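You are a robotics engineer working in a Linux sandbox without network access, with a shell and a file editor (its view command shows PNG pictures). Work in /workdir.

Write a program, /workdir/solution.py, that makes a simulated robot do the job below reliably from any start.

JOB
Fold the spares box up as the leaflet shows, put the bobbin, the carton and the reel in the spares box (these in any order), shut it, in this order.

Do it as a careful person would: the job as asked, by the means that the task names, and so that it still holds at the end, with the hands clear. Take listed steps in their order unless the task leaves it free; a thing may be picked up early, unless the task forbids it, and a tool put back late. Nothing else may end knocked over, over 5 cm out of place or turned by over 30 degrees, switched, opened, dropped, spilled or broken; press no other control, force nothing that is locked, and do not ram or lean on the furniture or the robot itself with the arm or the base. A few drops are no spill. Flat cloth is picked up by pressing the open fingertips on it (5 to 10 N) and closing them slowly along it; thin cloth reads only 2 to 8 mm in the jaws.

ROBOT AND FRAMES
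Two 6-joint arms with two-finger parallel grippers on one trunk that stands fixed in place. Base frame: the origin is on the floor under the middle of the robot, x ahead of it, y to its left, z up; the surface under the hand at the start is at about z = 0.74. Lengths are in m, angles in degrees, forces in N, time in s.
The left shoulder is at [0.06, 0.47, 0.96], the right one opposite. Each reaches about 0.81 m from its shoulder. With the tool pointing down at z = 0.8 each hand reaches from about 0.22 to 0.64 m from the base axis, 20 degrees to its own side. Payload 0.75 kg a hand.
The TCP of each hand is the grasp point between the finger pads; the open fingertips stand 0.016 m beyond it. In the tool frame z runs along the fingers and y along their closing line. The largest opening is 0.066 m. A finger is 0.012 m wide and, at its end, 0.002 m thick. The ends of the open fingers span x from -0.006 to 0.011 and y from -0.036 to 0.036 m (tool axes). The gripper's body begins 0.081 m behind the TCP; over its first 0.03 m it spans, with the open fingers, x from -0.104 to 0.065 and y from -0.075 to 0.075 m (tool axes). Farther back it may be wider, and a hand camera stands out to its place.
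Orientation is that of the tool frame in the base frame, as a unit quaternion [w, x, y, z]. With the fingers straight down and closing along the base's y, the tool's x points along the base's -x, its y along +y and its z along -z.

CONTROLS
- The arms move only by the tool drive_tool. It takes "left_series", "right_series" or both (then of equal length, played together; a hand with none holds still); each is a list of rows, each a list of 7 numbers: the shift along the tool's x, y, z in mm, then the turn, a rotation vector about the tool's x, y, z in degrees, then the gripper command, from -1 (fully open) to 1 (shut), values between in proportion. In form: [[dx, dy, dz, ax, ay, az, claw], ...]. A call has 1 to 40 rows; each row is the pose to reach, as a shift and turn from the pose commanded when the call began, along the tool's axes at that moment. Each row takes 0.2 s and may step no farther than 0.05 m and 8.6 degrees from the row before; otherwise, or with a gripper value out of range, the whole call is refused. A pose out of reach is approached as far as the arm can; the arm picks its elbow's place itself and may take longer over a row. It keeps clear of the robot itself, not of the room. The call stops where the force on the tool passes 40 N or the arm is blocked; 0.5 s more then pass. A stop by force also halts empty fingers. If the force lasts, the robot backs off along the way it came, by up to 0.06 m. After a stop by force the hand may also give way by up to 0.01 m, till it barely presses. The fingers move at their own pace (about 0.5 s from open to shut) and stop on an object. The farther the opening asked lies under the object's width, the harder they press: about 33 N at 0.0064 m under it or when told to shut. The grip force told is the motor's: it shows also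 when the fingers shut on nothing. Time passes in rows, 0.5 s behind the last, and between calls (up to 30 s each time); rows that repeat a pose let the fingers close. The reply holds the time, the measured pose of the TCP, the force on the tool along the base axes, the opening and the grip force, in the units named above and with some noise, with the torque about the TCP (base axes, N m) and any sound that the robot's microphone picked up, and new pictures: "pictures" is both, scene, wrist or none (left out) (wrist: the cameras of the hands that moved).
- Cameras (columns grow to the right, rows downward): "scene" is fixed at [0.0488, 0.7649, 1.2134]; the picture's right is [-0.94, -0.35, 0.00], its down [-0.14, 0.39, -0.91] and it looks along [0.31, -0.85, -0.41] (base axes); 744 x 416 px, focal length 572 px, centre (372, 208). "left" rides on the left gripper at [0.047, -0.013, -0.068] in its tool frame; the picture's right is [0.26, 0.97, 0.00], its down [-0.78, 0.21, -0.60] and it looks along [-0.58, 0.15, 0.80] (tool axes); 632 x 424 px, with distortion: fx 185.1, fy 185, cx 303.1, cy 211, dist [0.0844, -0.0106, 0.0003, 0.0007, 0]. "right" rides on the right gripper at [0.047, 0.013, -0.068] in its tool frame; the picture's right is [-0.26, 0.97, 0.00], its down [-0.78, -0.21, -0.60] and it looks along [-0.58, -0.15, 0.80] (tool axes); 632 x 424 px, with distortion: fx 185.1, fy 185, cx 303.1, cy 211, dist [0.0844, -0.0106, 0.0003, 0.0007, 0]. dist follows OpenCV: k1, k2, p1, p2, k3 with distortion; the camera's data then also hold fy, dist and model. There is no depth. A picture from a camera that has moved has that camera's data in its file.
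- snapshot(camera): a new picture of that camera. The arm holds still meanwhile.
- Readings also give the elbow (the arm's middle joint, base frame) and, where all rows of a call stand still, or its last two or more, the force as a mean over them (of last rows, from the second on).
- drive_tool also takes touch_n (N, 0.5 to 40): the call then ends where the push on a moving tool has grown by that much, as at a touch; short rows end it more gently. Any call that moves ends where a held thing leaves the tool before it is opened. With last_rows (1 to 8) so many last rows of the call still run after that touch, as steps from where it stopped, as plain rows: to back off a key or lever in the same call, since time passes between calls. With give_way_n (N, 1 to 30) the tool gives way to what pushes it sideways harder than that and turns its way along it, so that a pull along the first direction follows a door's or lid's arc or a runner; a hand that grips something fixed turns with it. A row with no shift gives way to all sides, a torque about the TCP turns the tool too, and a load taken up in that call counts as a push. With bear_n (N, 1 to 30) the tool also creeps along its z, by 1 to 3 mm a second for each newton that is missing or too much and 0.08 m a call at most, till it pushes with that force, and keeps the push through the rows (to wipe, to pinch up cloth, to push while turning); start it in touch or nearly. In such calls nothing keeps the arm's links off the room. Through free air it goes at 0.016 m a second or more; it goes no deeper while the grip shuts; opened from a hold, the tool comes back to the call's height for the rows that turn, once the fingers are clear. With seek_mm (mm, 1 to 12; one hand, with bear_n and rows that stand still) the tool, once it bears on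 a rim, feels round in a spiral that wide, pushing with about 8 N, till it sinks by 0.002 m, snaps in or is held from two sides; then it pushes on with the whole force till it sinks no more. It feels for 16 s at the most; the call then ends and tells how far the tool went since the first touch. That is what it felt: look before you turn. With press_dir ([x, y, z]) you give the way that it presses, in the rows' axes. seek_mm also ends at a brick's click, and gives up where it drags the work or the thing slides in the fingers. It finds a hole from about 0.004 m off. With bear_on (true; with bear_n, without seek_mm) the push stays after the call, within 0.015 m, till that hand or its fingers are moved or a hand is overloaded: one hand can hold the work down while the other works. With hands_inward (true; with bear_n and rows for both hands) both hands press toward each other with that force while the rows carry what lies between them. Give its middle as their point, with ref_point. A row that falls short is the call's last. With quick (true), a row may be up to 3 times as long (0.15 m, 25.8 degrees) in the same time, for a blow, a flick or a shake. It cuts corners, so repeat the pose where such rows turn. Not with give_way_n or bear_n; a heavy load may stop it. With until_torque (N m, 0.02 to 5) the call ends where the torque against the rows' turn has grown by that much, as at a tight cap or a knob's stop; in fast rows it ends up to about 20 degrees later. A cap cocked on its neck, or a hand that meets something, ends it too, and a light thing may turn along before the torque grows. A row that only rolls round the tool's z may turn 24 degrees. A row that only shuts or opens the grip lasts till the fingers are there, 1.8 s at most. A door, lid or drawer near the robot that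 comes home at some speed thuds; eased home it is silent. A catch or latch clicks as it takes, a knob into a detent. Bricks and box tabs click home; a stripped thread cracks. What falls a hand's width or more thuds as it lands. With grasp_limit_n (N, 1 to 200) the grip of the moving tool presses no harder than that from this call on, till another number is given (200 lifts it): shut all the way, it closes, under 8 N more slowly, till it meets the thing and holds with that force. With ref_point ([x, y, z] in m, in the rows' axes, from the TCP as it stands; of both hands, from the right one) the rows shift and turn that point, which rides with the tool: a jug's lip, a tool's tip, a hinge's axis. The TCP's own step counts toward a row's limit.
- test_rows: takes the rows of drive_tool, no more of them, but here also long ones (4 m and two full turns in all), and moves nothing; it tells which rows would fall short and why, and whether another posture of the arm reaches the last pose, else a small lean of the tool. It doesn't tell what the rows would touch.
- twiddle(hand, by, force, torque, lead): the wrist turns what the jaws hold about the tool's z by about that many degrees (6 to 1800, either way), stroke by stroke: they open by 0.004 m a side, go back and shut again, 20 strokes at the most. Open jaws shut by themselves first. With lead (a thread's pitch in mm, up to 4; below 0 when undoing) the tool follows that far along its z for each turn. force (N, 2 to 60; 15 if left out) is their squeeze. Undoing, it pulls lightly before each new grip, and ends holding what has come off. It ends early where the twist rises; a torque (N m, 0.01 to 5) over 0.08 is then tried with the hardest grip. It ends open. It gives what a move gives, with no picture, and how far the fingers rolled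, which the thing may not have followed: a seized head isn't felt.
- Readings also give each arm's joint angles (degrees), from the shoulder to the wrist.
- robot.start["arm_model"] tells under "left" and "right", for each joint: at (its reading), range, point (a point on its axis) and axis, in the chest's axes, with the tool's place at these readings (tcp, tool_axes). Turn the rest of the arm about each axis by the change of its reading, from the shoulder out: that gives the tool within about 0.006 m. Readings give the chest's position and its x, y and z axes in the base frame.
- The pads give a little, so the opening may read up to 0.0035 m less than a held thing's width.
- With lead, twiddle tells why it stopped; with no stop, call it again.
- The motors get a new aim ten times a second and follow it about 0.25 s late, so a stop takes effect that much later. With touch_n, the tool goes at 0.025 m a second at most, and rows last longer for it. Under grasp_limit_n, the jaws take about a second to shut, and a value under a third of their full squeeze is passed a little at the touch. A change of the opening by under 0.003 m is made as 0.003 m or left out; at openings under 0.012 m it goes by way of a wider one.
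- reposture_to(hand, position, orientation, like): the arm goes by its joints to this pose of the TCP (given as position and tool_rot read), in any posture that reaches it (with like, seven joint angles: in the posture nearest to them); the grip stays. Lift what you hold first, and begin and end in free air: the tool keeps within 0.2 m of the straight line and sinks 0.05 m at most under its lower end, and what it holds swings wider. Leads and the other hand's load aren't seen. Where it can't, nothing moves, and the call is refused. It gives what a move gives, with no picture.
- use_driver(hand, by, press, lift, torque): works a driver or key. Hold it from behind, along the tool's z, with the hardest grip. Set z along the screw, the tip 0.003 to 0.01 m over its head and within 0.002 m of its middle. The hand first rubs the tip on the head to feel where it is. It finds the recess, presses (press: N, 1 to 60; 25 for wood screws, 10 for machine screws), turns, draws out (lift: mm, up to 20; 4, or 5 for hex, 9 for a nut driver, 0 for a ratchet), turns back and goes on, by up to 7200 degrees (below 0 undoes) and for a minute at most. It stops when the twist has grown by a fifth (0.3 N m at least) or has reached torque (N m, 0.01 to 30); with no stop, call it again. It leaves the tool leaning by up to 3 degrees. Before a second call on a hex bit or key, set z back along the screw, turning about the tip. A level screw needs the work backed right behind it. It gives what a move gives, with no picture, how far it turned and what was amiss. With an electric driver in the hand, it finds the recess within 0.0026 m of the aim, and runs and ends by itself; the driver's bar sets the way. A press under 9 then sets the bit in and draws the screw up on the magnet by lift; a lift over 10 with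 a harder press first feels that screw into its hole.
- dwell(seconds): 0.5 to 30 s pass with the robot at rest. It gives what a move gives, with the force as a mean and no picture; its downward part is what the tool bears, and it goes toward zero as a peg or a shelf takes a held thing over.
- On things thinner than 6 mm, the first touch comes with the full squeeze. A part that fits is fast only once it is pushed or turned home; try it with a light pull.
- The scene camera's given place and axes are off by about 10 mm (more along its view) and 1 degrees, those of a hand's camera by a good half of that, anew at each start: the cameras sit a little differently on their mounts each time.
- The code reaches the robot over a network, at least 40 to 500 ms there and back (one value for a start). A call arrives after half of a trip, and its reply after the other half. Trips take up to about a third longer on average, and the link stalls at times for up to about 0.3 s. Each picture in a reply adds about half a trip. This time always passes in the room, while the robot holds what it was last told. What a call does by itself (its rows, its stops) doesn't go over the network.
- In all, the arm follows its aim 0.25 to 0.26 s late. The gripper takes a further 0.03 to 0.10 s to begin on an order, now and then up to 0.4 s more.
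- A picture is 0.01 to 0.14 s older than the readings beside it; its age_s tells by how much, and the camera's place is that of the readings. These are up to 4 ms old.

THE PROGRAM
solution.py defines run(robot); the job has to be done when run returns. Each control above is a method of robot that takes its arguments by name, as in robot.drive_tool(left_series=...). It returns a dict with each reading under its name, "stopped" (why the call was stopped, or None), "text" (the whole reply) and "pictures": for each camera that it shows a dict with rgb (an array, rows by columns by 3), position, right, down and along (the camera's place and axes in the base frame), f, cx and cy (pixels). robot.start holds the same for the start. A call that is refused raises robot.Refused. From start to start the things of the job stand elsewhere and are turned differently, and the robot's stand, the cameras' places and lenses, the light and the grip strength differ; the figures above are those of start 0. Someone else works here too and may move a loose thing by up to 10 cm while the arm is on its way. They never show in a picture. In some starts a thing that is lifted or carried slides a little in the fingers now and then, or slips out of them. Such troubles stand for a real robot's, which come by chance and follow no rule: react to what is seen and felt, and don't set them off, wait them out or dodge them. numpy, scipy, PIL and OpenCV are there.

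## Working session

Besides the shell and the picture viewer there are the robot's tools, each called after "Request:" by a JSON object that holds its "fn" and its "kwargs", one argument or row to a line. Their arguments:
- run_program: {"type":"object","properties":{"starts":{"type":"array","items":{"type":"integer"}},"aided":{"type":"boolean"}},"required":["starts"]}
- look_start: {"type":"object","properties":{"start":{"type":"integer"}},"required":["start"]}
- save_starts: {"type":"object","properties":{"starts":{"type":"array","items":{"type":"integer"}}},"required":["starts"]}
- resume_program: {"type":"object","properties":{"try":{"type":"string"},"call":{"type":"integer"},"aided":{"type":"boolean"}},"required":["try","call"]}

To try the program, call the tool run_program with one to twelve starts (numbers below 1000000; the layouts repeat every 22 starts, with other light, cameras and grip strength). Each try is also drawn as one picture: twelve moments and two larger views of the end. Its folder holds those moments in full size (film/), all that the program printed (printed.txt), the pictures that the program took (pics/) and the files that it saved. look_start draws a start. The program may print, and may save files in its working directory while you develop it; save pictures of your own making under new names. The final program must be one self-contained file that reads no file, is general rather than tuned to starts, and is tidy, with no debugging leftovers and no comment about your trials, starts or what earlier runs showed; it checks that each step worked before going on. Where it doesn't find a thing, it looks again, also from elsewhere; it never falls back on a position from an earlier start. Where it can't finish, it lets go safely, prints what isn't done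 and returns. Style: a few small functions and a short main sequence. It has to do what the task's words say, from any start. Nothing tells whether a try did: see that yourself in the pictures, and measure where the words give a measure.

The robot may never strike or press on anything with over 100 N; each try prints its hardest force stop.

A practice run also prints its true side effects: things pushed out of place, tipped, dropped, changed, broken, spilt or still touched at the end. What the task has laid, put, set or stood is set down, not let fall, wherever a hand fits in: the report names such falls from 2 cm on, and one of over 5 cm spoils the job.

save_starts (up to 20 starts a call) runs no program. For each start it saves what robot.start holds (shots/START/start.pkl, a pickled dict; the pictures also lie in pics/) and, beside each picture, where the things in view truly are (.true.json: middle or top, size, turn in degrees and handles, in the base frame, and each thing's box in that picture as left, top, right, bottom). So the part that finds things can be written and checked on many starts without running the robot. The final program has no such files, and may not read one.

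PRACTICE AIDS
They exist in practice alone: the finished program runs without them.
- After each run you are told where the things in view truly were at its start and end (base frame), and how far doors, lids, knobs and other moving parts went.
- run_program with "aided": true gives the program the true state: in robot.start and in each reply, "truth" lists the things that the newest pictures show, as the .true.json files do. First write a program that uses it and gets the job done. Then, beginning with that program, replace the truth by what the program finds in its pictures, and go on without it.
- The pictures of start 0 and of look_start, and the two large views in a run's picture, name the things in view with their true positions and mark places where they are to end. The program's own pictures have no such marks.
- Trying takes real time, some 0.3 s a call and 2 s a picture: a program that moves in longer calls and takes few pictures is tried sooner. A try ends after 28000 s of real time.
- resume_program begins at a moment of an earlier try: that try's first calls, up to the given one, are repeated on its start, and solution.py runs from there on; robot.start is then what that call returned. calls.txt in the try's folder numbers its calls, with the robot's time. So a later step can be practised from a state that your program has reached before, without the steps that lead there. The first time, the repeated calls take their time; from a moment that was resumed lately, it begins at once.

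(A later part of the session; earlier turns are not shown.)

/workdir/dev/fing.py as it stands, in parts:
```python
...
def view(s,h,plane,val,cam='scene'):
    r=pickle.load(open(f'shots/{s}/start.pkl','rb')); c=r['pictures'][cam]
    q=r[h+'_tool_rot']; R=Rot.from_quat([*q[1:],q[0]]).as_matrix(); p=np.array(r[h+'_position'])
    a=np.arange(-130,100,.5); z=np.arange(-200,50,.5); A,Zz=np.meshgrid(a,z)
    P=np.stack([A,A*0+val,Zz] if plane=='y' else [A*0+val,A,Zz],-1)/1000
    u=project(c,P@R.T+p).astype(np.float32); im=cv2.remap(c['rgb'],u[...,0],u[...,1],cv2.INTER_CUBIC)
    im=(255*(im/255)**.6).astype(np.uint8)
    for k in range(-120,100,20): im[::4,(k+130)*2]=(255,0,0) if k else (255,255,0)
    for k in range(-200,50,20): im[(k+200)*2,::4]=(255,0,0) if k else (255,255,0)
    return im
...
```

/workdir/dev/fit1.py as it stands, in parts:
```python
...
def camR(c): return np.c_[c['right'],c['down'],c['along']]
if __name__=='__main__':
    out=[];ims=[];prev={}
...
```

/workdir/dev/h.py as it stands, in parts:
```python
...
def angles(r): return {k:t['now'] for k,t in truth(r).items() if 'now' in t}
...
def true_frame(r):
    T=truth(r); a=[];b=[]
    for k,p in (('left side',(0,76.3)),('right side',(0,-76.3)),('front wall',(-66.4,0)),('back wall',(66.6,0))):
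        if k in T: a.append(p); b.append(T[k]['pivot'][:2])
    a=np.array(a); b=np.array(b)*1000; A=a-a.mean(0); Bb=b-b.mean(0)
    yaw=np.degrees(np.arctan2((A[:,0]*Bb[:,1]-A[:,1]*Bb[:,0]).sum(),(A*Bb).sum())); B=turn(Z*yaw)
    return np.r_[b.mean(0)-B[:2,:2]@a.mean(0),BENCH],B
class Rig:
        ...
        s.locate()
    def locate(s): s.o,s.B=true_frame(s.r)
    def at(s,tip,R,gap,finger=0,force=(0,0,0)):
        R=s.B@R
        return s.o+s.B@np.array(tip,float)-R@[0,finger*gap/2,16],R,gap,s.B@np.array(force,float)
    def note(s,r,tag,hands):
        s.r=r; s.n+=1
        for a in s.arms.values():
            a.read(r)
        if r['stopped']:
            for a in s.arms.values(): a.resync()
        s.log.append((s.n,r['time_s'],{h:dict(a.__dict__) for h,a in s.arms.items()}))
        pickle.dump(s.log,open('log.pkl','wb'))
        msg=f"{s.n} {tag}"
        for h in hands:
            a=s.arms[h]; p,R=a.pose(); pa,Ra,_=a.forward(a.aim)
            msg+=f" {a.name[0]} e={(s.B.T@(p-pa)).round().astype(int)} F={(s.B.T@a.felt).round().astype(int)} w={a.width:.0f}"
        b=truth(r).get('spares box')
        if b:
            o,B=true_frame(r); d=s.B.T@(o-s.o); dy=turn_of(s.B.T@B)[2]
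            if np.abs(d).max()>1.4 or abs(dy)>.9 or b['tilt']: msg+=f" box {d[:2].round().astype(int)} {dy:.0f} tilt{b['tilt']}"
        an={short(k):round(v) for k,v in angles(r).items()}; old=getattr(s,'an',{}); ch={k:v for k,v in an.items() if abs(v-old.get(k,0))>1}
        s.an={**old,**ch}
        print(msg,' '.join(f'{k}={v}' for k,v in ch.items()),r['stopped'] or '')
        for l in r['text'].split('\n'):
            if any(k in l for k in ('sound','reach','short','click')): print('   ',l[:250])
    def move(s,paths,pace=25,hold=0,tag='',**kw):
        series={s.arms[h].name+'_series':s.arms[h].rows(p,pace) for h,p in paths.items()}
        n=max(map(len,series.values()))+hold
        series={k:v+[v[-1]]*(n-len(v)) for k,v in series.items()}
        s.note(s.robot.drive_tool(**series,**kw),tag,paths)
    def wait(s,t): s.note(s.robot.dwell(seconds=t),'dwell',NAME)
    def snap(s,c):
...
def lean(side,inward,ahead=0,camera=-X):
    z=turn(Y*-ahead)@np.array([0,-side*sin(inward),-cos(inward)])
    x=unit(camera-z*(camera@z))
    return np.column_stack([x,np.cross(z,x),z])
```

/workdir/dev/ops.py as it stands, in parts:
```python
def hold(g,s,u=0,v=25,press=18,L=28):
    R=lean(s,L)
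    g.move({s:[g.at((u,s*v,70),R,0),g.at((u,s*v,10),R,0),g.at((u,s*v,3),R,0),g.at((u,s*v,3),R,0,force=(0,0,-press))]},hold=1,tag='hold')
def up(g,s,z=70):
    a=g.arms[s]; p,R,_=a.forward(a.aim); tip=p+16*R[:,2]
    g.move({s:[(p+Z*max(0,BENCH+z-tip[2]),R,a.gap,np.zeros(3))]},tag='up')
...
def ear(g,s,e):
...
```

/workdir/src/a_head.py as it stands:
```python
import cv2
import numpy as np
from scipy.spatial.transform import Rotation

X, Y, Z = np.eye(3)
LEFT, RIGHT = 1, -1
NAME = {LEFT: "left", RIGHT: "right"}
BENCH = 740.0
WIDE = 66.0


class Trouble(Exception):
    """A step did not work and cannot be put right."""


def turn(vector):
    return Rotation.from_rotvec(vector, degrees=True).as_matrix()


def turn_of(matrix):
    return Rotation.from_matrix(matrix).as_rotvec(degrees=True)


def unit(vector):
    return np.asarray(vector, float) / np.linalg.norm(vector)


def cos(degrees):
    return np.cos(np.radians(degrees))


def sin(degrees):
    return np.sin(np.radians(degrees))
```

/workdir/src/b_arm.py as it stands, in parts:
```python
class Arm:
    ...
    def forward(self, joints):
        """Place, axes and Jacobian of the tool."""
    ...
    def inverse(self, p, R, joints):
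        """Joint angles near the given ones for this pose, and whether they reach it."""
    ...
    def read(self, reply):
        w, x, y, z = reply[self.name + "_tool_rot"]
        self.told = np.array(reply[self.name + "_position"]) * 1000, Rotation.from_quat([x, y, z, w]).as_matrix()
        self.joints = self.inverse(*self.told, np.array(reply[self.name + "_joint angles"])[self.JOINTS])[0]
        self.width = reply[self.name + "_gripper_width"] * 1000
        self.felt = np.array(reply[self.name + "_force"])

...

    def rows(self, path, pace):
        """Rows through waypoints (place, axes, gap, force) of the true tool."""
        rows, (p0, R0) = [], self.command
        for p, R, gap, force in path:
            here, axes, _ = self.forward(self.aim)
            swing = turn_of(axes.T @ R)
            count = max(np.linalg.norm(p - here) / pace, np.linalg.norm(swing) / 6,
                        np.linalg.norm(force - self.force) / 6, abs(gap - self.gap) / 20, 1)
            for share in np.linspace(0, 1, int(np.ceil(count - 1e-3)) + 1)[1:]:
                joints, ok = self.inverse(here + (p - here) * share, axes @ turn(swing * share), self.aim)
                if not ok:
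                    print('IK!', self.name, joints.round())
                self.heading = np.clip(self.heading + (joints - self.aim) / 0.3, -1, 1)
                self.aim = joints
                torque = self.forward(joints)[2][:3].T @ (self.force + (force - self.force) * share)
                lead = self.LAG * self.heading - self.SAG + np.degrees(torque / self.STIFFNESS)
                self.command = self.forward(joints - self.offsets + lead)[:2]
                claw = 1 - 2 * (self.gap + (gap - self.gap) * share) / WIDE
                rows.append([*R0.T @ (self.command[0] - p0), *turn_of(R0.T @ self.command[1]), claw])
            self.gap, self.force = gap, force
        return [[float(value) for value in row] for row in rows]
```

```bash
cd /workdir; cat runs/017*/printed.txt
```

```text
right hand would fall short: row 21, 22, 23, 24, 25, 26, 27, 28, 29, 30, 31, 32, 33, 34, 35, 36, 37, 38, 39, 40 (row 21: the arm would meet the robot's body; short by 0.005 m and 0.0 degrees; no clear posture reaches the last pose from here)
vert cam 0 [(-20, 235), (10, 200), (30, 195), (50, 185), (80, 180), (110, None), (140, None), (170, None)]
vert cam 66 [(10, 200), (30, 195)]
vert d405 0 [(-20, 210), (10, 195), (30, 195), (50, 185), (80, 175), (110, None), (140, None), (170, None)]
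vert d405 66 [(10, 195), (30, 195)]
vert rail 0 [(-20, 245), (10, 230), (30, 230), (50, 220), (80, 205), (110, None), (140, None), (170, None)]
vert rail 66 [(10, 230), (30, 230)]
45 cam 0 [(-20, 235), (10, 235), (30, 195), (50, 195), (80, 200), (110, 180), (140, None), (170, None)]
45 cam 66 [(10, 235), (30, 195)]
35 rail 0 [(-20, 245), (10, 245), (30, 230), (50, 230), (80, 210), (110, None), (140, None), (170, None)]
35 rail 66 [(10, 245), (30, 230)]
```

```bash
cd /workdir; python3 - <<'EOF'
s=open('dev/ops.py').read()
s=s[:s.index('def ear')]+'''def ear(g,s,e,top=158):
    def W(a,gap,z=26,r=43):
        out=np.array([e*cos(a),-s*sin(a),0])
        return g.at(np.array([e*63.2,s*76.3,z])+r*out,lean(s,0,0,-out),gap)
    g.move({s:[W(0,30,70)]},tag='ear0')
    g.move({s:[W(0,30),W(0,0)]},hold=1,tag='grip')
    g.move({s:[W(a,0) for a in range(10,91,10)]},tag='ear1')
    g.move({s:[W(a,0) for a in np.linspace(100,top,7)]},hold=3,tag='ear2')
    g.move({s:[W(a,0) for a in np.linspace(top-10,100,6)]+[W(95,20),W(95,20,70)]},tag='ear off')
def fly(g,s,*path,**kw): g.move({s:[g.at(*p) for p in path]},**kw)
'''
s=s.replace("def hold(g,s,u=0,v=25,press=18,L=28):\n    R=lean(s,L)","def hold(g,s,u=0,v=25,press=18,L=28,A=0):\n    R=lean(s,L,A)")
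open('dev/ops.py','w').write(s)
s=open('dev/h.py').read()
s=s.replace("        if r['stopped']:\n","        if 'out of reach' in r['text']: print(r['text']); raise Exception('short')\n        if r['stopped']:\n")
s=s.replace("        s.note(s.robot.drive_tool(**series,**kw),tag,paths)","""        assert n<=40,n
        s.note(s.robot.drive_tool(**series,**kw),tag,paths)""")
s=s.replace("np.linalg.norm(swing) / 6","np.linalg.norm(swing) / 6")
open('dev/h.py','w').write(s)
s=open('src/b_arm.py').read()
s=s.replace("np.linalg.norm(swing) / 6,","np.linalg.norm(swing / [6, 6, 6]),")
open('src/b_arm.py','w').write(s)
EOF
cat > dev/e7.py <<'EOF'
RESUME='015_start20'
def run(robot):
    g=Rig(robot)
    up(g,LEFT,20); hold(g,LEFT,50,65,L=40)
    fly(g,RIGHT,((-20,-110,80),lean(-1,0,0,-Y),30),((-60,-90,80),lean(-1,0,0,unit([1,-.2,0])),30))
    ear(g,RIGHT,-1)
    up(g,LEFT,20); hold(g,LEFT,-50,65,L=40,A=-10)
    fly(g,RIGHT,((60,-90,80),lean(-1,0,0,-X),30))
    ear(g,RIGHT,1)
EOF
./mk src/a_head.py src/b_arm.py dev/h.py dev/ops.py dev/e7.py
```

```text
(no output)
```

Request:
{"fn": "resume_program", "kwargs": {
  "try": "runs/015_start20",
  "call": 12,
  "aided": true
}}

```text
start 20: the program ran to its end; ended at 104 s after 16 calls; force stops 0; side effects: spares is still touched; picture: runs/018_start20/film.png
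truly, at the start (base frame, m): spares box middle [0.359, 0.026, 0.741], turned -101.0 degrees; bobbin middle [0.453, 0.191, 0.749], turned -82.0 degrees; spares box inside top [0.361, 0.025, 0.743], turned -101.0 degrees; carton middle [0.53, 0.168, 0.748], turned 8.0 degrees; reel middle [0.463, -0.172, 0.749], turned -161.0 degrees; spares box left side middle [0.378, 0.123, 0.741], turned to -0.0 degrees (shut 90.0, open 0.0); spares box left front ear middle [0.288, 0.14, 0.741], turned to -0.0 degrees (shut 90.0, open 0.0); spares box left back ear middle [0.465, 0.106, 0.741], turned to 0.0 degrees (shut 90.0, open 0.0); spares box right side middle [0.341, -0.072, 0.741], turned to -0.0 degrees (shut 90.0, open 0.0); spares box front wall middle [0.272, 0.042, 0.741], turned to -0.0 degrees (shut 90.0, open 0.0); spares box right back ear middle [0.428, -0.088, 0.741], turned to 0.0 degrees (shut 90.0, open 0.0); spares box back wall middle [0.447, 0.009, 0.741], turned to -0.0 degrees (shut 90.0, open 0.0); spares box right front ear middle [0.251, -0.055, 0.741], turned to -0.0 degrees (shut 90.0, open 0.0); spares box wall top middle [0.246, 0.047, 0.741], turned to -0.0 degrees (shut 90.0, open 0.0); spares box left lid wing middle [0.549, 0.08, 0.741], turned to 0.0 degrees (shut 90.0, open 0.0); spares box inner wall middle [0.221, 0.052, 0.741], turned to 0.0 degrees (shut 90.0, open 0.0)
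truly, at the end (base frame, m): spares box middle [0.334, 0.018, 0.741], turned -97.0 degrees; bobbin middle [0.453, 0.191, 0.749], turned -82.0 degrees; spares box inside top [0.335, 0.018, 0.743], turned -97.0 degrees; carton middle [0.53, 0.168, 0.748], turned 8.0 degrees; reel middle [0.463, -0.172, 0.749], turned -161.0 degrees; spares box left side middle [0.346, 0.117, 0.742], turned to 1.3 degrees (shut 90.0, open 0.0); spares box left front ear middle [0.255, 0.128, 0.742], turned to 0.1 degrees (shut 90.0, open 0.0); spares box right back ear middle [0.393, -0.044, 0.767], turned to 83.2 degrees (shut 90.0, open 0.0); spares box front wall middle [0.245, 0.029, 0.742], turned to 0.2 degrees (shut 90.0, open 0.0); spares box back wall middle [0.422, 0.007, 0.742], turned to 0.0 degrees (shut 90.0, open 0.0); spares box right side middle [0.324, -0.061, 0.764], turned to 81.3 degrees (shut 90.0, open 0.0); spares box wall top middle [0.219, 0.032, 0.742], turned to -0.0 degrees (shut 90.0, open 0.0); spares box inner wall middle [0.194, 0.035, 0.742], turned to -0.0 degrees (shut 90.0, open 0.0); spares box right front ear middle [0.261, -0.025, 0.768], turned to 83.1 degrees (shut 90.0, open 0.0); spares box left back ear middle [0.434, 0.106, 0.742], turned to 0.2 degrees (shut 90.0, open 0.0); spares box lid middle [0.506, -0.003, 0.742], turned to -0.0 degrees (shut 90.0, open 0.0)
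truly, parts that move: spares box left side turns from 90 (shut) to 0 (open) degrees: -0 at the start, -0 to 1.3 on the way, 1.3 at the end; spares box left front ear turns from 90 (shut) to 0 (open) degrees: -0 at the start, -0 to 0.1 on the way, 0.1 at the end; spares box left back ear turns from 90 (shut) to 0 (open) degrees: 0 at the start, 0 to 0.2 on the way, 0.2 at the end; spares box right side turns from 90 (shut) to 0 (open) degrees: -0 at the start, -0 to 90.4 on the way, 81.3 at the end; spares box front wall turns from 90 (shut) to 0 (open) degrees: -0 at the start, -0 to 0.2 on the way, 0.2 at the end; spares box right back ear turns from 90 (shut) to 0 (open) degrees: 0 at the start, -1.4 to 156.6 on the way, 83.2 at the end; spares box back wall turns from 90 (shut) to 0 (open) degrees: -0 at the start, -0 to 0.3 on the way, 0 at the end; spares box right front ear turns from 90 (shut) to 0 (open) degrees: -0 at the start, -1.2 to 156.5 on the way, 83.1 at the end
13 up l e=[ 0 -1 -1] F=[ 4 -3 -5] w=0 RS=82 
14 hold l e=[2 2 0] F=[-7  4 19] w=0  
15  r e=[2 0 1] F=[-3 -6  1] w=30  
16 ear0 r e=[3 0 0] F=[0 1 2] w=30  
17 grip r e=[ 2  1 -1] F=[0 3 5] w=2 RS=90 
18 ear1 r e=[ 1  0 -1] F=[-3 -9  0] w=2 RFE=90 
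19 ear2 r e=[ 0  1 -1] F=[ 4 10 -4] w=2 RFE=156 
20 ear off r e=[ 1  2 -3] F=[ 0  0 -4] w=20 RFE=83 RS=82 
21 up l e=[0 2 1] F=[ 4 -4 -4] w=0  
22 hold l e=[2 0 0] F=[-4  5 19] w=0  
23  r e=[3 2 4] F=[-4 -7 -1] w=29  
24 ear0 r e=[2 1 2] F=[-5 -8  0] w=29  
25 grip r e=[ 1  0 -2] F=[1 4 4] w=2 RS=88 
26 ear1 r e=[ 2 -1 -2] F=[ 8 11 -1] w=2 RBE=90 RS=90 
27 ear2 r e=[ 3  0 -1] F=[ 7  9 -2] w=2 RBE=157 
28 ear off r e=[ 4 -2 -4] F=[ 0 -2 -3] w=20 RBE=83 RS=81
```

```bash
cd /workdir; cat > dev/mock.py <<'EOF'
"""offline robot: follows rows exactly; reports clearances"""
import sys, pickle, numpy as np
from scipy.spatial import cKDTree
from scipy.spatial.transform import Rotation
def slab(x0,x1,y0,y1,z0,z1,d=7):
    g=np.stack(np.meshgrid(*[np.linspace(a,b,max(2,int(abs(b-a)/d)+1)) for a,b in((x0,x1),(y0,y1),(z0,z1))]),-1).reshape(-1,3)
    return g[(np.isclose(g,g.min(0))|np.isclose(g,g.max(0))).any(1)]
def gripper(side,gap):
    P=[]
    for d in range(0,86,5):
        w0,w1=-6-.4*min(d,63),6+.31*min(d,63)
        if d>70: w0,w1=-22,22
        for s in(1,-1): P.append(slab(w0,w1,s*gap/2,s*(gap/2+2+.36*min(d,75)),16-d,16-d))
    n=sum(map(len,P))
    P+=[slab(-25,25,-62,62,-69,-100),slab(-30,38,-62,62,-98,-101),slab(40,66,-13*side-10,-13*side+10,-71,-99),slab(-27,27,-27,27,-100,-215),slab(-110,-60,-21,21,-97,-150),slab(-70,-25,-12,12,-125,-140)]
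    return np.vstack(P),n
class Refused(Exception): pass
class Mock:
    Refused=Refused
    def __init__(s,ns,start,pose,leaf=610,quiet=False):
        s.ns=ns; s.start=pickle.load(open(f'/workdir/shots/{start}/start.pkl','rb')); s.r=dict(s.start); s.t=0; s.leaf=leaf; s.pose=pose
        s.arms={h:ns['Arm'](h,s.start) for h in (1,-1)}; s.q={h:a.joints.copy() for h,a in s.arms.items()}; s.cmd={h:a.told for h,a in s.arms.items()}; s.gap={1:66,-1:66}; s.rep=''; s.off={1:np.zeros(6),-1:np.zeros(6)}
    def cloud(s,h,q):
        a=s.arms[h]; p,R,_=a.forward(q); P,n=gripper(h,s.gap[h]); P=P@R.T+p
        Rm,t=np.eye(3),np.zeros(3); pts=[]
        for point,step in zip(a.points,s.ns['turn'](a.axes*(q-a.zero)[:,None])): pts.append(Rm@point+t); Rm,t=Rm@step,Rm@(point-step@point)+t
        fore=np.linspace(pts[2],pts[4],30); ring=slab(-20,20,-20,20,-20,20,20)
        return np.vstack([P,(fore[:,None]+ring).reshape(-1,3)]),n
    def drive_tool(s,left_series=None,right_series=None,**kw):
        turn=s.ns['turn']; ser={h:v for h,v in((1,left_series),(-1,right_series)) if v}; n=len(next(iter(ser.values()))); assert n<=40,n
        c0=dict(s.cmd); m=dict(hh=999,trunk=999,bench=999,leaf=999,dq=0,reach=0,q5=99,roll=0); bad=''
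        for i in range(n):
            for h,v in ser.items():
                r=np.array(v[i]); pr=np.array(v[i-1]) if i else np.zeros(7); p0,R0=c0[h]
                da=s.ns['turn_of'](turn(pr[3:6]).T@turn(r[3:6]))
                if np.linalg.norm(r[:3]-pr[:3])>50 or np.linalg.norm(da)>8.6: bad+=f' STEP{i}'
                assert -1<=r[6]<=1,r
                s.cmd[h]=p0+R0@r[:3],R0@turn(r[3:6]); a=s.arms[h]; q,ok=a.inverse(*s.cmd[h],s.q[h]); s.gap[h]=(1-r[6])*33
                if not ok: bad+=f' IK{h}:{i}'
                m['dq']=max(m['dq'],np.abs(q-s.q[h]).max()); s.q[h]=q; m['q5']=min(m['q5'],abs(q[4])); m['roll']=max(m['roll'],abs(q[5]))
                p,R=s.cmd[h]; m['reach']=max(m['reach'],np.linalg.norm(p-200*R[:,2]-a.points[1]))
            C={h:s.cloud(h,s.q[h]+s.off[h]) for h in(1,-1)}
            m['hh']=min(m['hh'],cKDTree(C[1][0]).query(C[-1][0],distance_upper_bound=80)[0].min())
            for h in ser:
                P,k=C[h]; m['trunk']=min(m['trunk'],np.maximum(P[:,0]-168,P[:,2]-840).min()); m['bench']=min(m['bench'],P[k:,2].min()-740)
                L=P[np.abs(P[:,1]-s.pose[1])<220]
                if len(L): m['leaf']=min(m['leaf'],((s.leaf-L[:,0])*.9+(L[:,2]-740)*.42).min())
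        s.t+=n*.2+.7; lim=dict(hh=20,trunk=12,bench=24,leaf=20,q5=12)
        s.rep=bad+''.join(f' {k}={v:.0f}' for k,v in m.items() if (k in lim and v<lim[k]) or (k=='dq' and v>16) or (k=='reach' and v>578) or (k=='roll' and v>160))
        return s.reply()
    def reply(s):
        r=dict(s.r); r['stopped']=None; r['text']=''; r['time_s']=round(s.t,1); r['pictures']={}
        for h,a in s.arms.items():
            p,R,_=a.forward(s.q[h]); x,y,z,w=Rotation.from_matrix(R).as_quat(); n=a.name
            r[n+'_position']=p/1000; r[n+'_tool_rot']=[w,x,y,z]; r[n+'_joint angles']=np.insert(s.q[h],2,0); r[n+'_gripper_width']=s.gap[h]/1000
        return r
    def dwell(s,seconds): s.t+=seconds; s.rep=''; return s.reply()
    def snapshot(s,camera): s.rep=''; return s.reply()
if __name__=='__main__':
    for pose in eval(sys.argv[1]):
        ns={'__name__':'sol'}; exec(open('/workdir/solution.py').read(),ns); ns['MOCK']=True; ns['DQ']={1:np.zeros(6),-1:np.zeros(6)}
        m=Mock(ns,20,pose); print('==',pose); ns['run'](m); print('time',round(m.t))
EOF
python3 - <<'EOF'
s=open('/workdir/src/b_arm.py').read()
a=s.index('    def rows(self, path, pace):')
s=s[:a]+'''    def posture(self, p, R):
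        """The natural joint angles for a pose."""
        wrist = p - 200 * R[:, 2] - self.points[1]
        for roll in (0, -110, 110):
            joints = self.inverse(p, R, [np.degrees(np.arctan2(wrist[1], wrist[0])), 30, 80, 0, 70, roll])[0]
            joints[3:] = (joints[3:] + 180) % 360 - 180
            if joints[4] < 0:
                joints[3:] = (joints[3:] * [1, -1, 1] + [0, 180, 0]) % 360 - 180
            joints, ok = self.inverse(p, R, joints)
            if ok:
                return joints
        print('IK! posture', self.name, joints.round()); return joints

    def steps(self, p, R, count, pace, swing):
        """Joint angles along a straight line to a pose, or along a swing of the joints."""
        here, axes, _ = self.forward(self.aim)
        angle = turn_of(axes.T @ R)
        if swing:
            goal = self.posture(p, R)
            probe = [self.forward(joints)[:2] for joints in np.linspace(self.aim, goal, 9)]
            count = max(count, *(8 * max(np.linalg.norm(b[0] - a[0]) / 40, np.linalg.norm(turn_of(a[1].T @ b[1])) / 7.3)
                                 for a, b in zip(probe, probe[1:])))
            return np.linspace(self.aim, goal, int(np.ceil(count)) + 1)[1:]
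        count = max(count, np.linalg.norm(p - here) / pace, np.linalg.norm(angle) / 7)
        steps = [self.aim]
        for share in np.linspace(0, 1, int(np.ceil(count - 1e-3)) + 1)[1:]:
            joints, ok = self.inverse(here + (p - here) * share, axes @ turn(angle * share), steps[-1])
            if not ok:
                print('IK!', self.name, joints.round())
            steps.append(joints)
        return steps[1:]

    def plan(self, path, pace, swing):
        """Commanded poses and gaps that take the true tool through waypoints (place, axes, gap, force)."""
        commands = []
        for p, R, gap, force in path:
            steps = self.steps(p, R, max(np.linalg.norm(force - self.force) / 6, abs(gap - self.gap) / 20, 1), pace, swing)
            for done, joints in enumerate(steps, 1):
                share = done / len(steps)
                self.heading = np.clip(self.heading + (joints - self.aim) / 0.3, -1, 1)
                self.aim = joints
                torque = self.forward(joints)[2][:3].T @ (self.force + (force - self.force) * share)
                lead = self.LAG * self.heading - self.SAG + np.degrees(torque / self.STIFFNESS)
                commands.append((*self.forward(joints - self.offsets + lead)[:2], self.gap + (gap - self.gap) * share))
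            self.gap, self.force = gap, force
        return commands

    def rows(self, commands):
        p0, R0 = self.command
        self.command = commands[-1][:2]
        return [np.r_[R0.T @ (p - p0), turn_of(R0.T @ R), np.clip(1 - 2 * gap / WIDE, -1, 1)].tolist() for p, R, gap in commands]


'''
open('/workdir/src/b_arm.py','w').write(s)
s=open('/workdir/dev/h.py').read()
a=s.index('    def move('); b=s.index('    def wait')
s=s[:a]+'''    def move(s,paths,pace=25,hold=0,tag='',swing=False,**kw):
        plans={h:s.arms[h].plan(p,pace,swing) for h,p in paths.items()}
        n=max(map(len,plans.values()))+hold
        plans={h:v+[v[-1]]*(n-len(v)) for h,v in plans.items()}
        for i in range(0,n,40):
            s.note(s.robot.drive_tool(**{NAME[h]+'_series':s.arms[h].rows(v[i:i+40]) for h,v in plans.items()},**kw),tag,paths)
            if s.r['stopped']: break
'''+s[b:]
s=s.replace("    def locate(s): s.o,s.B=true_frame(s.r)","""    def locate(s):
        if not MOCK: s.o,s.B=true_frame(s.r)
        elif not hasattr(s,'o'): s.o,s.B=np.r_[s.robot.pose[:2],BENCH],turn(Z*s.robot.pose[2])""")
s=s.replace("        s.log.append((s.n,r['time_s']","""        if MOCK:
            if s.robot.rep: print(s.n,tag,list(hands),s.robot.rep)
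            return
        s.log.append((s.n,r['time_s']""")
s="MOCK=False\n"+s
open('/workdir/dev/h.py','w').write(s)
EOF
cat > dev/ops.py <<'EOF'
def fly(g,goals,z=70,tag='fly'):
    """straight up to z, then a joint swing to the goals"""
    ups={}
    for s in goals:
        a=g.arms[s]; p,R,_=a.forward(a.aim); low=(p+16*R[:,2])[2]-abs(R[2,1])*a.gap/2
        if low<BENCH+z-3: ups[s]=[(p+Z*(BENCH+z-low),R,a.gap,np.zeros(3))]
    if ups: g.move(ups,tag='up',pace=30)
    g.move({s:[w] for s,w in goals.items()},swing=True,tag=tag)
def park(g,s): return g.at((20,s*150,80),lean(s,25),0)
def hold(g,s,u=0,v=25,press=18,L=28,A=0,other=None):
    R=lean(s,L,A)
    fly(g,{s:g.at((u,s*v,70),R,0),**({-s:other} if other else {})})
    g.move({s:[g.at((u,s*v,10),R,0),g.at((u,s*v,3),R,0),g.at((u,s*v,3),R,0,force=(0,0,-press))]},hold=1,tag='hold')
def slide(g,o,yaw):
    W=lambda s,z,F=0:g.at((20,s*50,z),lean(s,30),0,force=(0,0,-F))
    fly(g,{s:W(s,40) for s in NAME})
    g.move({s:[W(s,8),W(s,3,12)] for s in NAME},hold=1,tag='press')
    o0,y0=g.o,turn_of(g.B)[2]; paths={s:[] for s in NAME}
    n=int(max(np.linalg.norm(o-o0)/9,abs(yaw-y0)/3))+1
    for k in np.linspace(0,1,n+1)[1:]:
        g.o,g.B=o0+(o-o0)*k,turn(Z*(y0+(yaw-y0)*k))
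        for s in NAME: paths[s].append(W(s,3,12))
    g.move({s:p+[W(s,3,6),W(s,3,0),W(s,20)] for s,p in paths.items()},tag='slide')
def side(g,s,wait=15):
    W=lambda v,z,F=(0,0,0):g.at((0,s*v,z),lean(s,42),WIDE,s,F)
    hold(g,-s,other=W(129,70)); g.locate()
    f,press=12,6
    for _ in range(3):
        g.move({s:[W(129,8),W(129,1),W(129,1,(0,0,-press))]},tag='down')
        g.move({s:[W(121.5,1,(0,-s*4,-press)),W(121.5,1,(0,-s*f,-press/2))]},tag='in')
        g.move({s:[W(76.3+45*cos(a),1+45*sin(a),(0,-s*f*k,2)) for a,k in ((15,1),(30,.8),(45,.4))]},tag='flick')
        if MOCK or angles(g.r)[NAME[s]+' side']>35: break
        g.move({s:[W(132,45)]},tag='back'); g.locate()
        if angles(g.r)[NAME[s]+' side']>5: break
    g.move({s:[W(129,20)]},tag='back')
    arc=lambda a,F=2:W(76.3+33*cos(a)+1.5*sin(a),1.5+33*sin(a)-1.5*cos(a),(0,-s*F*sin(a),F*cos(a)))
    g.move({s:[W(129,8),W(129,1,(0,0,-3)),W(112,1,(0,-s*2,-2))]+[arc(a) for a in range(15,136,15)]},tag='fold')
    g.wait(wait)
    g.move({s:[arc(a,0) for a in range(120,50,-15)]},tag='release')
def ear_pose(g,s,e,a,gap,z=25,r=45):
    out=np.array([e*cos(a),-s*sin(a),0]); zz=-Z*cos(13)+out*sin(13); x=-out*cos(13)-Z*sin(13)
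    return g.at(np.array([e*63.2,s*76.3,z])+r*out,np.column_stack([x,np.cross(zz,x),zz]),gap)
def ears(g,s,top=156):
    hold(g,-s,160,60,L=42,A=12,other=ear_pose(g,s,1,0,30,70)); g.locate()
    for e in (1,-1):
        W=lambda *a:ear_pose(g,s,e,*a)
        if e<0: fly(g,{s:W(0,30,70)})
        g.move({s:[W(0,30),W(0,0)]},hold=1,tag='grip')
        g.move({s:[W(a,0) for a in np.linspace(0,top,24)[1:]]},hold=3,tag='ear')
        g.move({s:[W(a,0) for a in np.linspace(top,100,9)[1:]]+[W(94,20),W(94,20,70)]},tag='ear off')
def tilt(g,o,yaw):
    def W(s,gap,a=0,z=24):
        pivot=np.array([66.5*np.sign(a),0,1.5]); T=turn(Y*a)
        return g.at(pivot+T@(np.array([0,s*76.3,z])-pivot),T@lean(s,0,6),gap)
    fly(g,{s:W(s,24,0,70) for s in NAME}); g.locate()
    g.move({s:[W(s,24),W(s,0)] for s in NAME},hold=1,tag='grip')
    for top in (-33,33):
        g.move({s:[W(s,0,a) for a in np.linspace(0,top,6)[1:]] for s in NAME},hold=1,tag='tilt')
        g.move({s:[W(s,0,a) for a in np.linspace(top,0,6)[1:]] for s in NAME},tag='level')
    g.o,g.B=o,turn(Z*yaw)
    g.move({s:[W(s,0)] for s in NAME},pace=10,hold=1,tag='carry')
    g.move({s:[W(s,24),W(s,24,0,70)] for s in NAME},tag='off')
def raise_front(g,s):
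    R=turn(Z*-s*10)@lean(s,53)
    W=lambda u,v,z,F=(0,0,0):g.at((u,s*v,z),R,WIDE,s,F)
    hold(g,-s,38,5,other=W(-130,90,70)); g.locate()
    g.move({s:[W(-130,88,8),W(-130,86,1,(0,0,-2)),W(-130,66,2)]},tag='under')
    def arc(a,v=60): return W(-66.4-64*cos(a)-12*sin(a),v,2+64*sin(a)-12*cos(a)*sin(a))
    g.move({s:[arc(a) for a in (15,30,45)]},tag='raise')
    g.move({s:[arc(a,55) for a in (60,75,90)]},tag='raise')
    g.move({s:[W(u,52,z) for u,z in ((-66,74),(-52,69),(-41,60),(-36,50))]},pace=12,tag='over',hold=3)
    g.move({s:[W(u,52,z) for u,z in ((-41,60),(-52,69),(-70,76),(-100,72))]+[W(-100,95,72)]},tag='off')
def roll_front(g,s):
    R=lean(s,14,0,-s*Y)
    rear=int(np.sign(R[0,1]))
    W=lambda u,z,gap:g.at((u,s*40,z),R,gap,rear)
    g.locate()
    fly(g,{s:W(-118,105,0)},z=105)
    g.move({s:[W(-118,74,0),W(-70,76,0),W(-52,73,10),W(-41,66,25),W(-34,53,45)]},pace=12,tag='push')
    g.move({s:[W(-34,45,50),W(-36,37,48)]},pace=8,tag='roll')
    g.move({s:[W(-40,30,31),W(-45,25,24)]},pace=8,tag='roll',hold=1)
    g.move({s:[W(-52,21,17),W(-58,19,11),W(-63.4,19,0)]},pace=8,tag='pinch',hold=2)
    g.move({s:[W(-48,19,30),W(-48,70,30)]},tag='off')
EOF
cat > dev/e9.py <<'EOF'
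RESUME=''
def run(robot):
    g=Rig(robot)
    y=g.o[1]
    slide(g,np.array([330,y,BENCH]),0); g.locate()
    for s in (RIGHT,LEFT): side(g,s)
    for s in (LEFT,RIGHT): ears(g,s)
    tilt(g,np.array([360,y,BENCH]),0); g.locate()
    s=RIGHT
    raise_front(g,s)
    roll_front(g,s)
EOF
./mk src/a_head.py src/b_arm.py dev/h.py dev/ops.py dev/e9.py; time python3 dev/mock.py "[(360,25,-10),(280,70,20),(330,-70,-20)]"
```

```text
== (360, 25, -10)
16 hold [-1]  bench=23
26 hold [-1]  bench=-9
36 hold [1]  bench=-6
45 fly [1, -1]  hh=1
48 level [1, -1]  hh=18
53 fly [1, -1]  hh=18
54 hold [1]  bench=21
55 under [-1]  trunk=3
56 raise [-1]  trunk=6
time 174
== (280, 70, 20)
1 fly [1, -1]  q5=8
2 press [1, -1]  bench=24 dq=20 q5=8
3 slide [1, -1]  q5=11
16 hold [-1]  bench=19
26 hold [-1]  bench=-13
36 hold [1]  bench=-4
45 fly [1, -1]  hh=1
48 level [1, -1]  hh=18
IK! right [ 50.  69.  25.  21. 103.  51.]
49 tilt [1, -1]  IK-1:4 IK-1:5 reach=602
50 level [1, -1]  reach=589
53 fly [1, -1]  hh=15
55 under [-1]  trunk=3
56 raise [-1]  trunk=8
time 176
== (330, -70, -20)
2 press [1, -1]  q5=11
6 hold [1]  bench=19
26 hold [-1]  bench=-4
35 fly [1, -1]  hh=16
36 hold [1]  bench=-13
45 fly [1, -1]  hh=2
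48 level [1, -1]  hh=18
IK! left [ 50.  75.  14.  21. 108.  53.]
49 tilt [1, -1]  IK1:4 IK1:5 dq=24 reach=606
50 level [1, -1]  dq=25 reach=589
54 hold [1]  bench=13
55 under [-1]  trunk=4
56 raise [-1]  trunk=7
time 175
real	0m19.347s
user	0m19.390s
sys	0m0.060s
```

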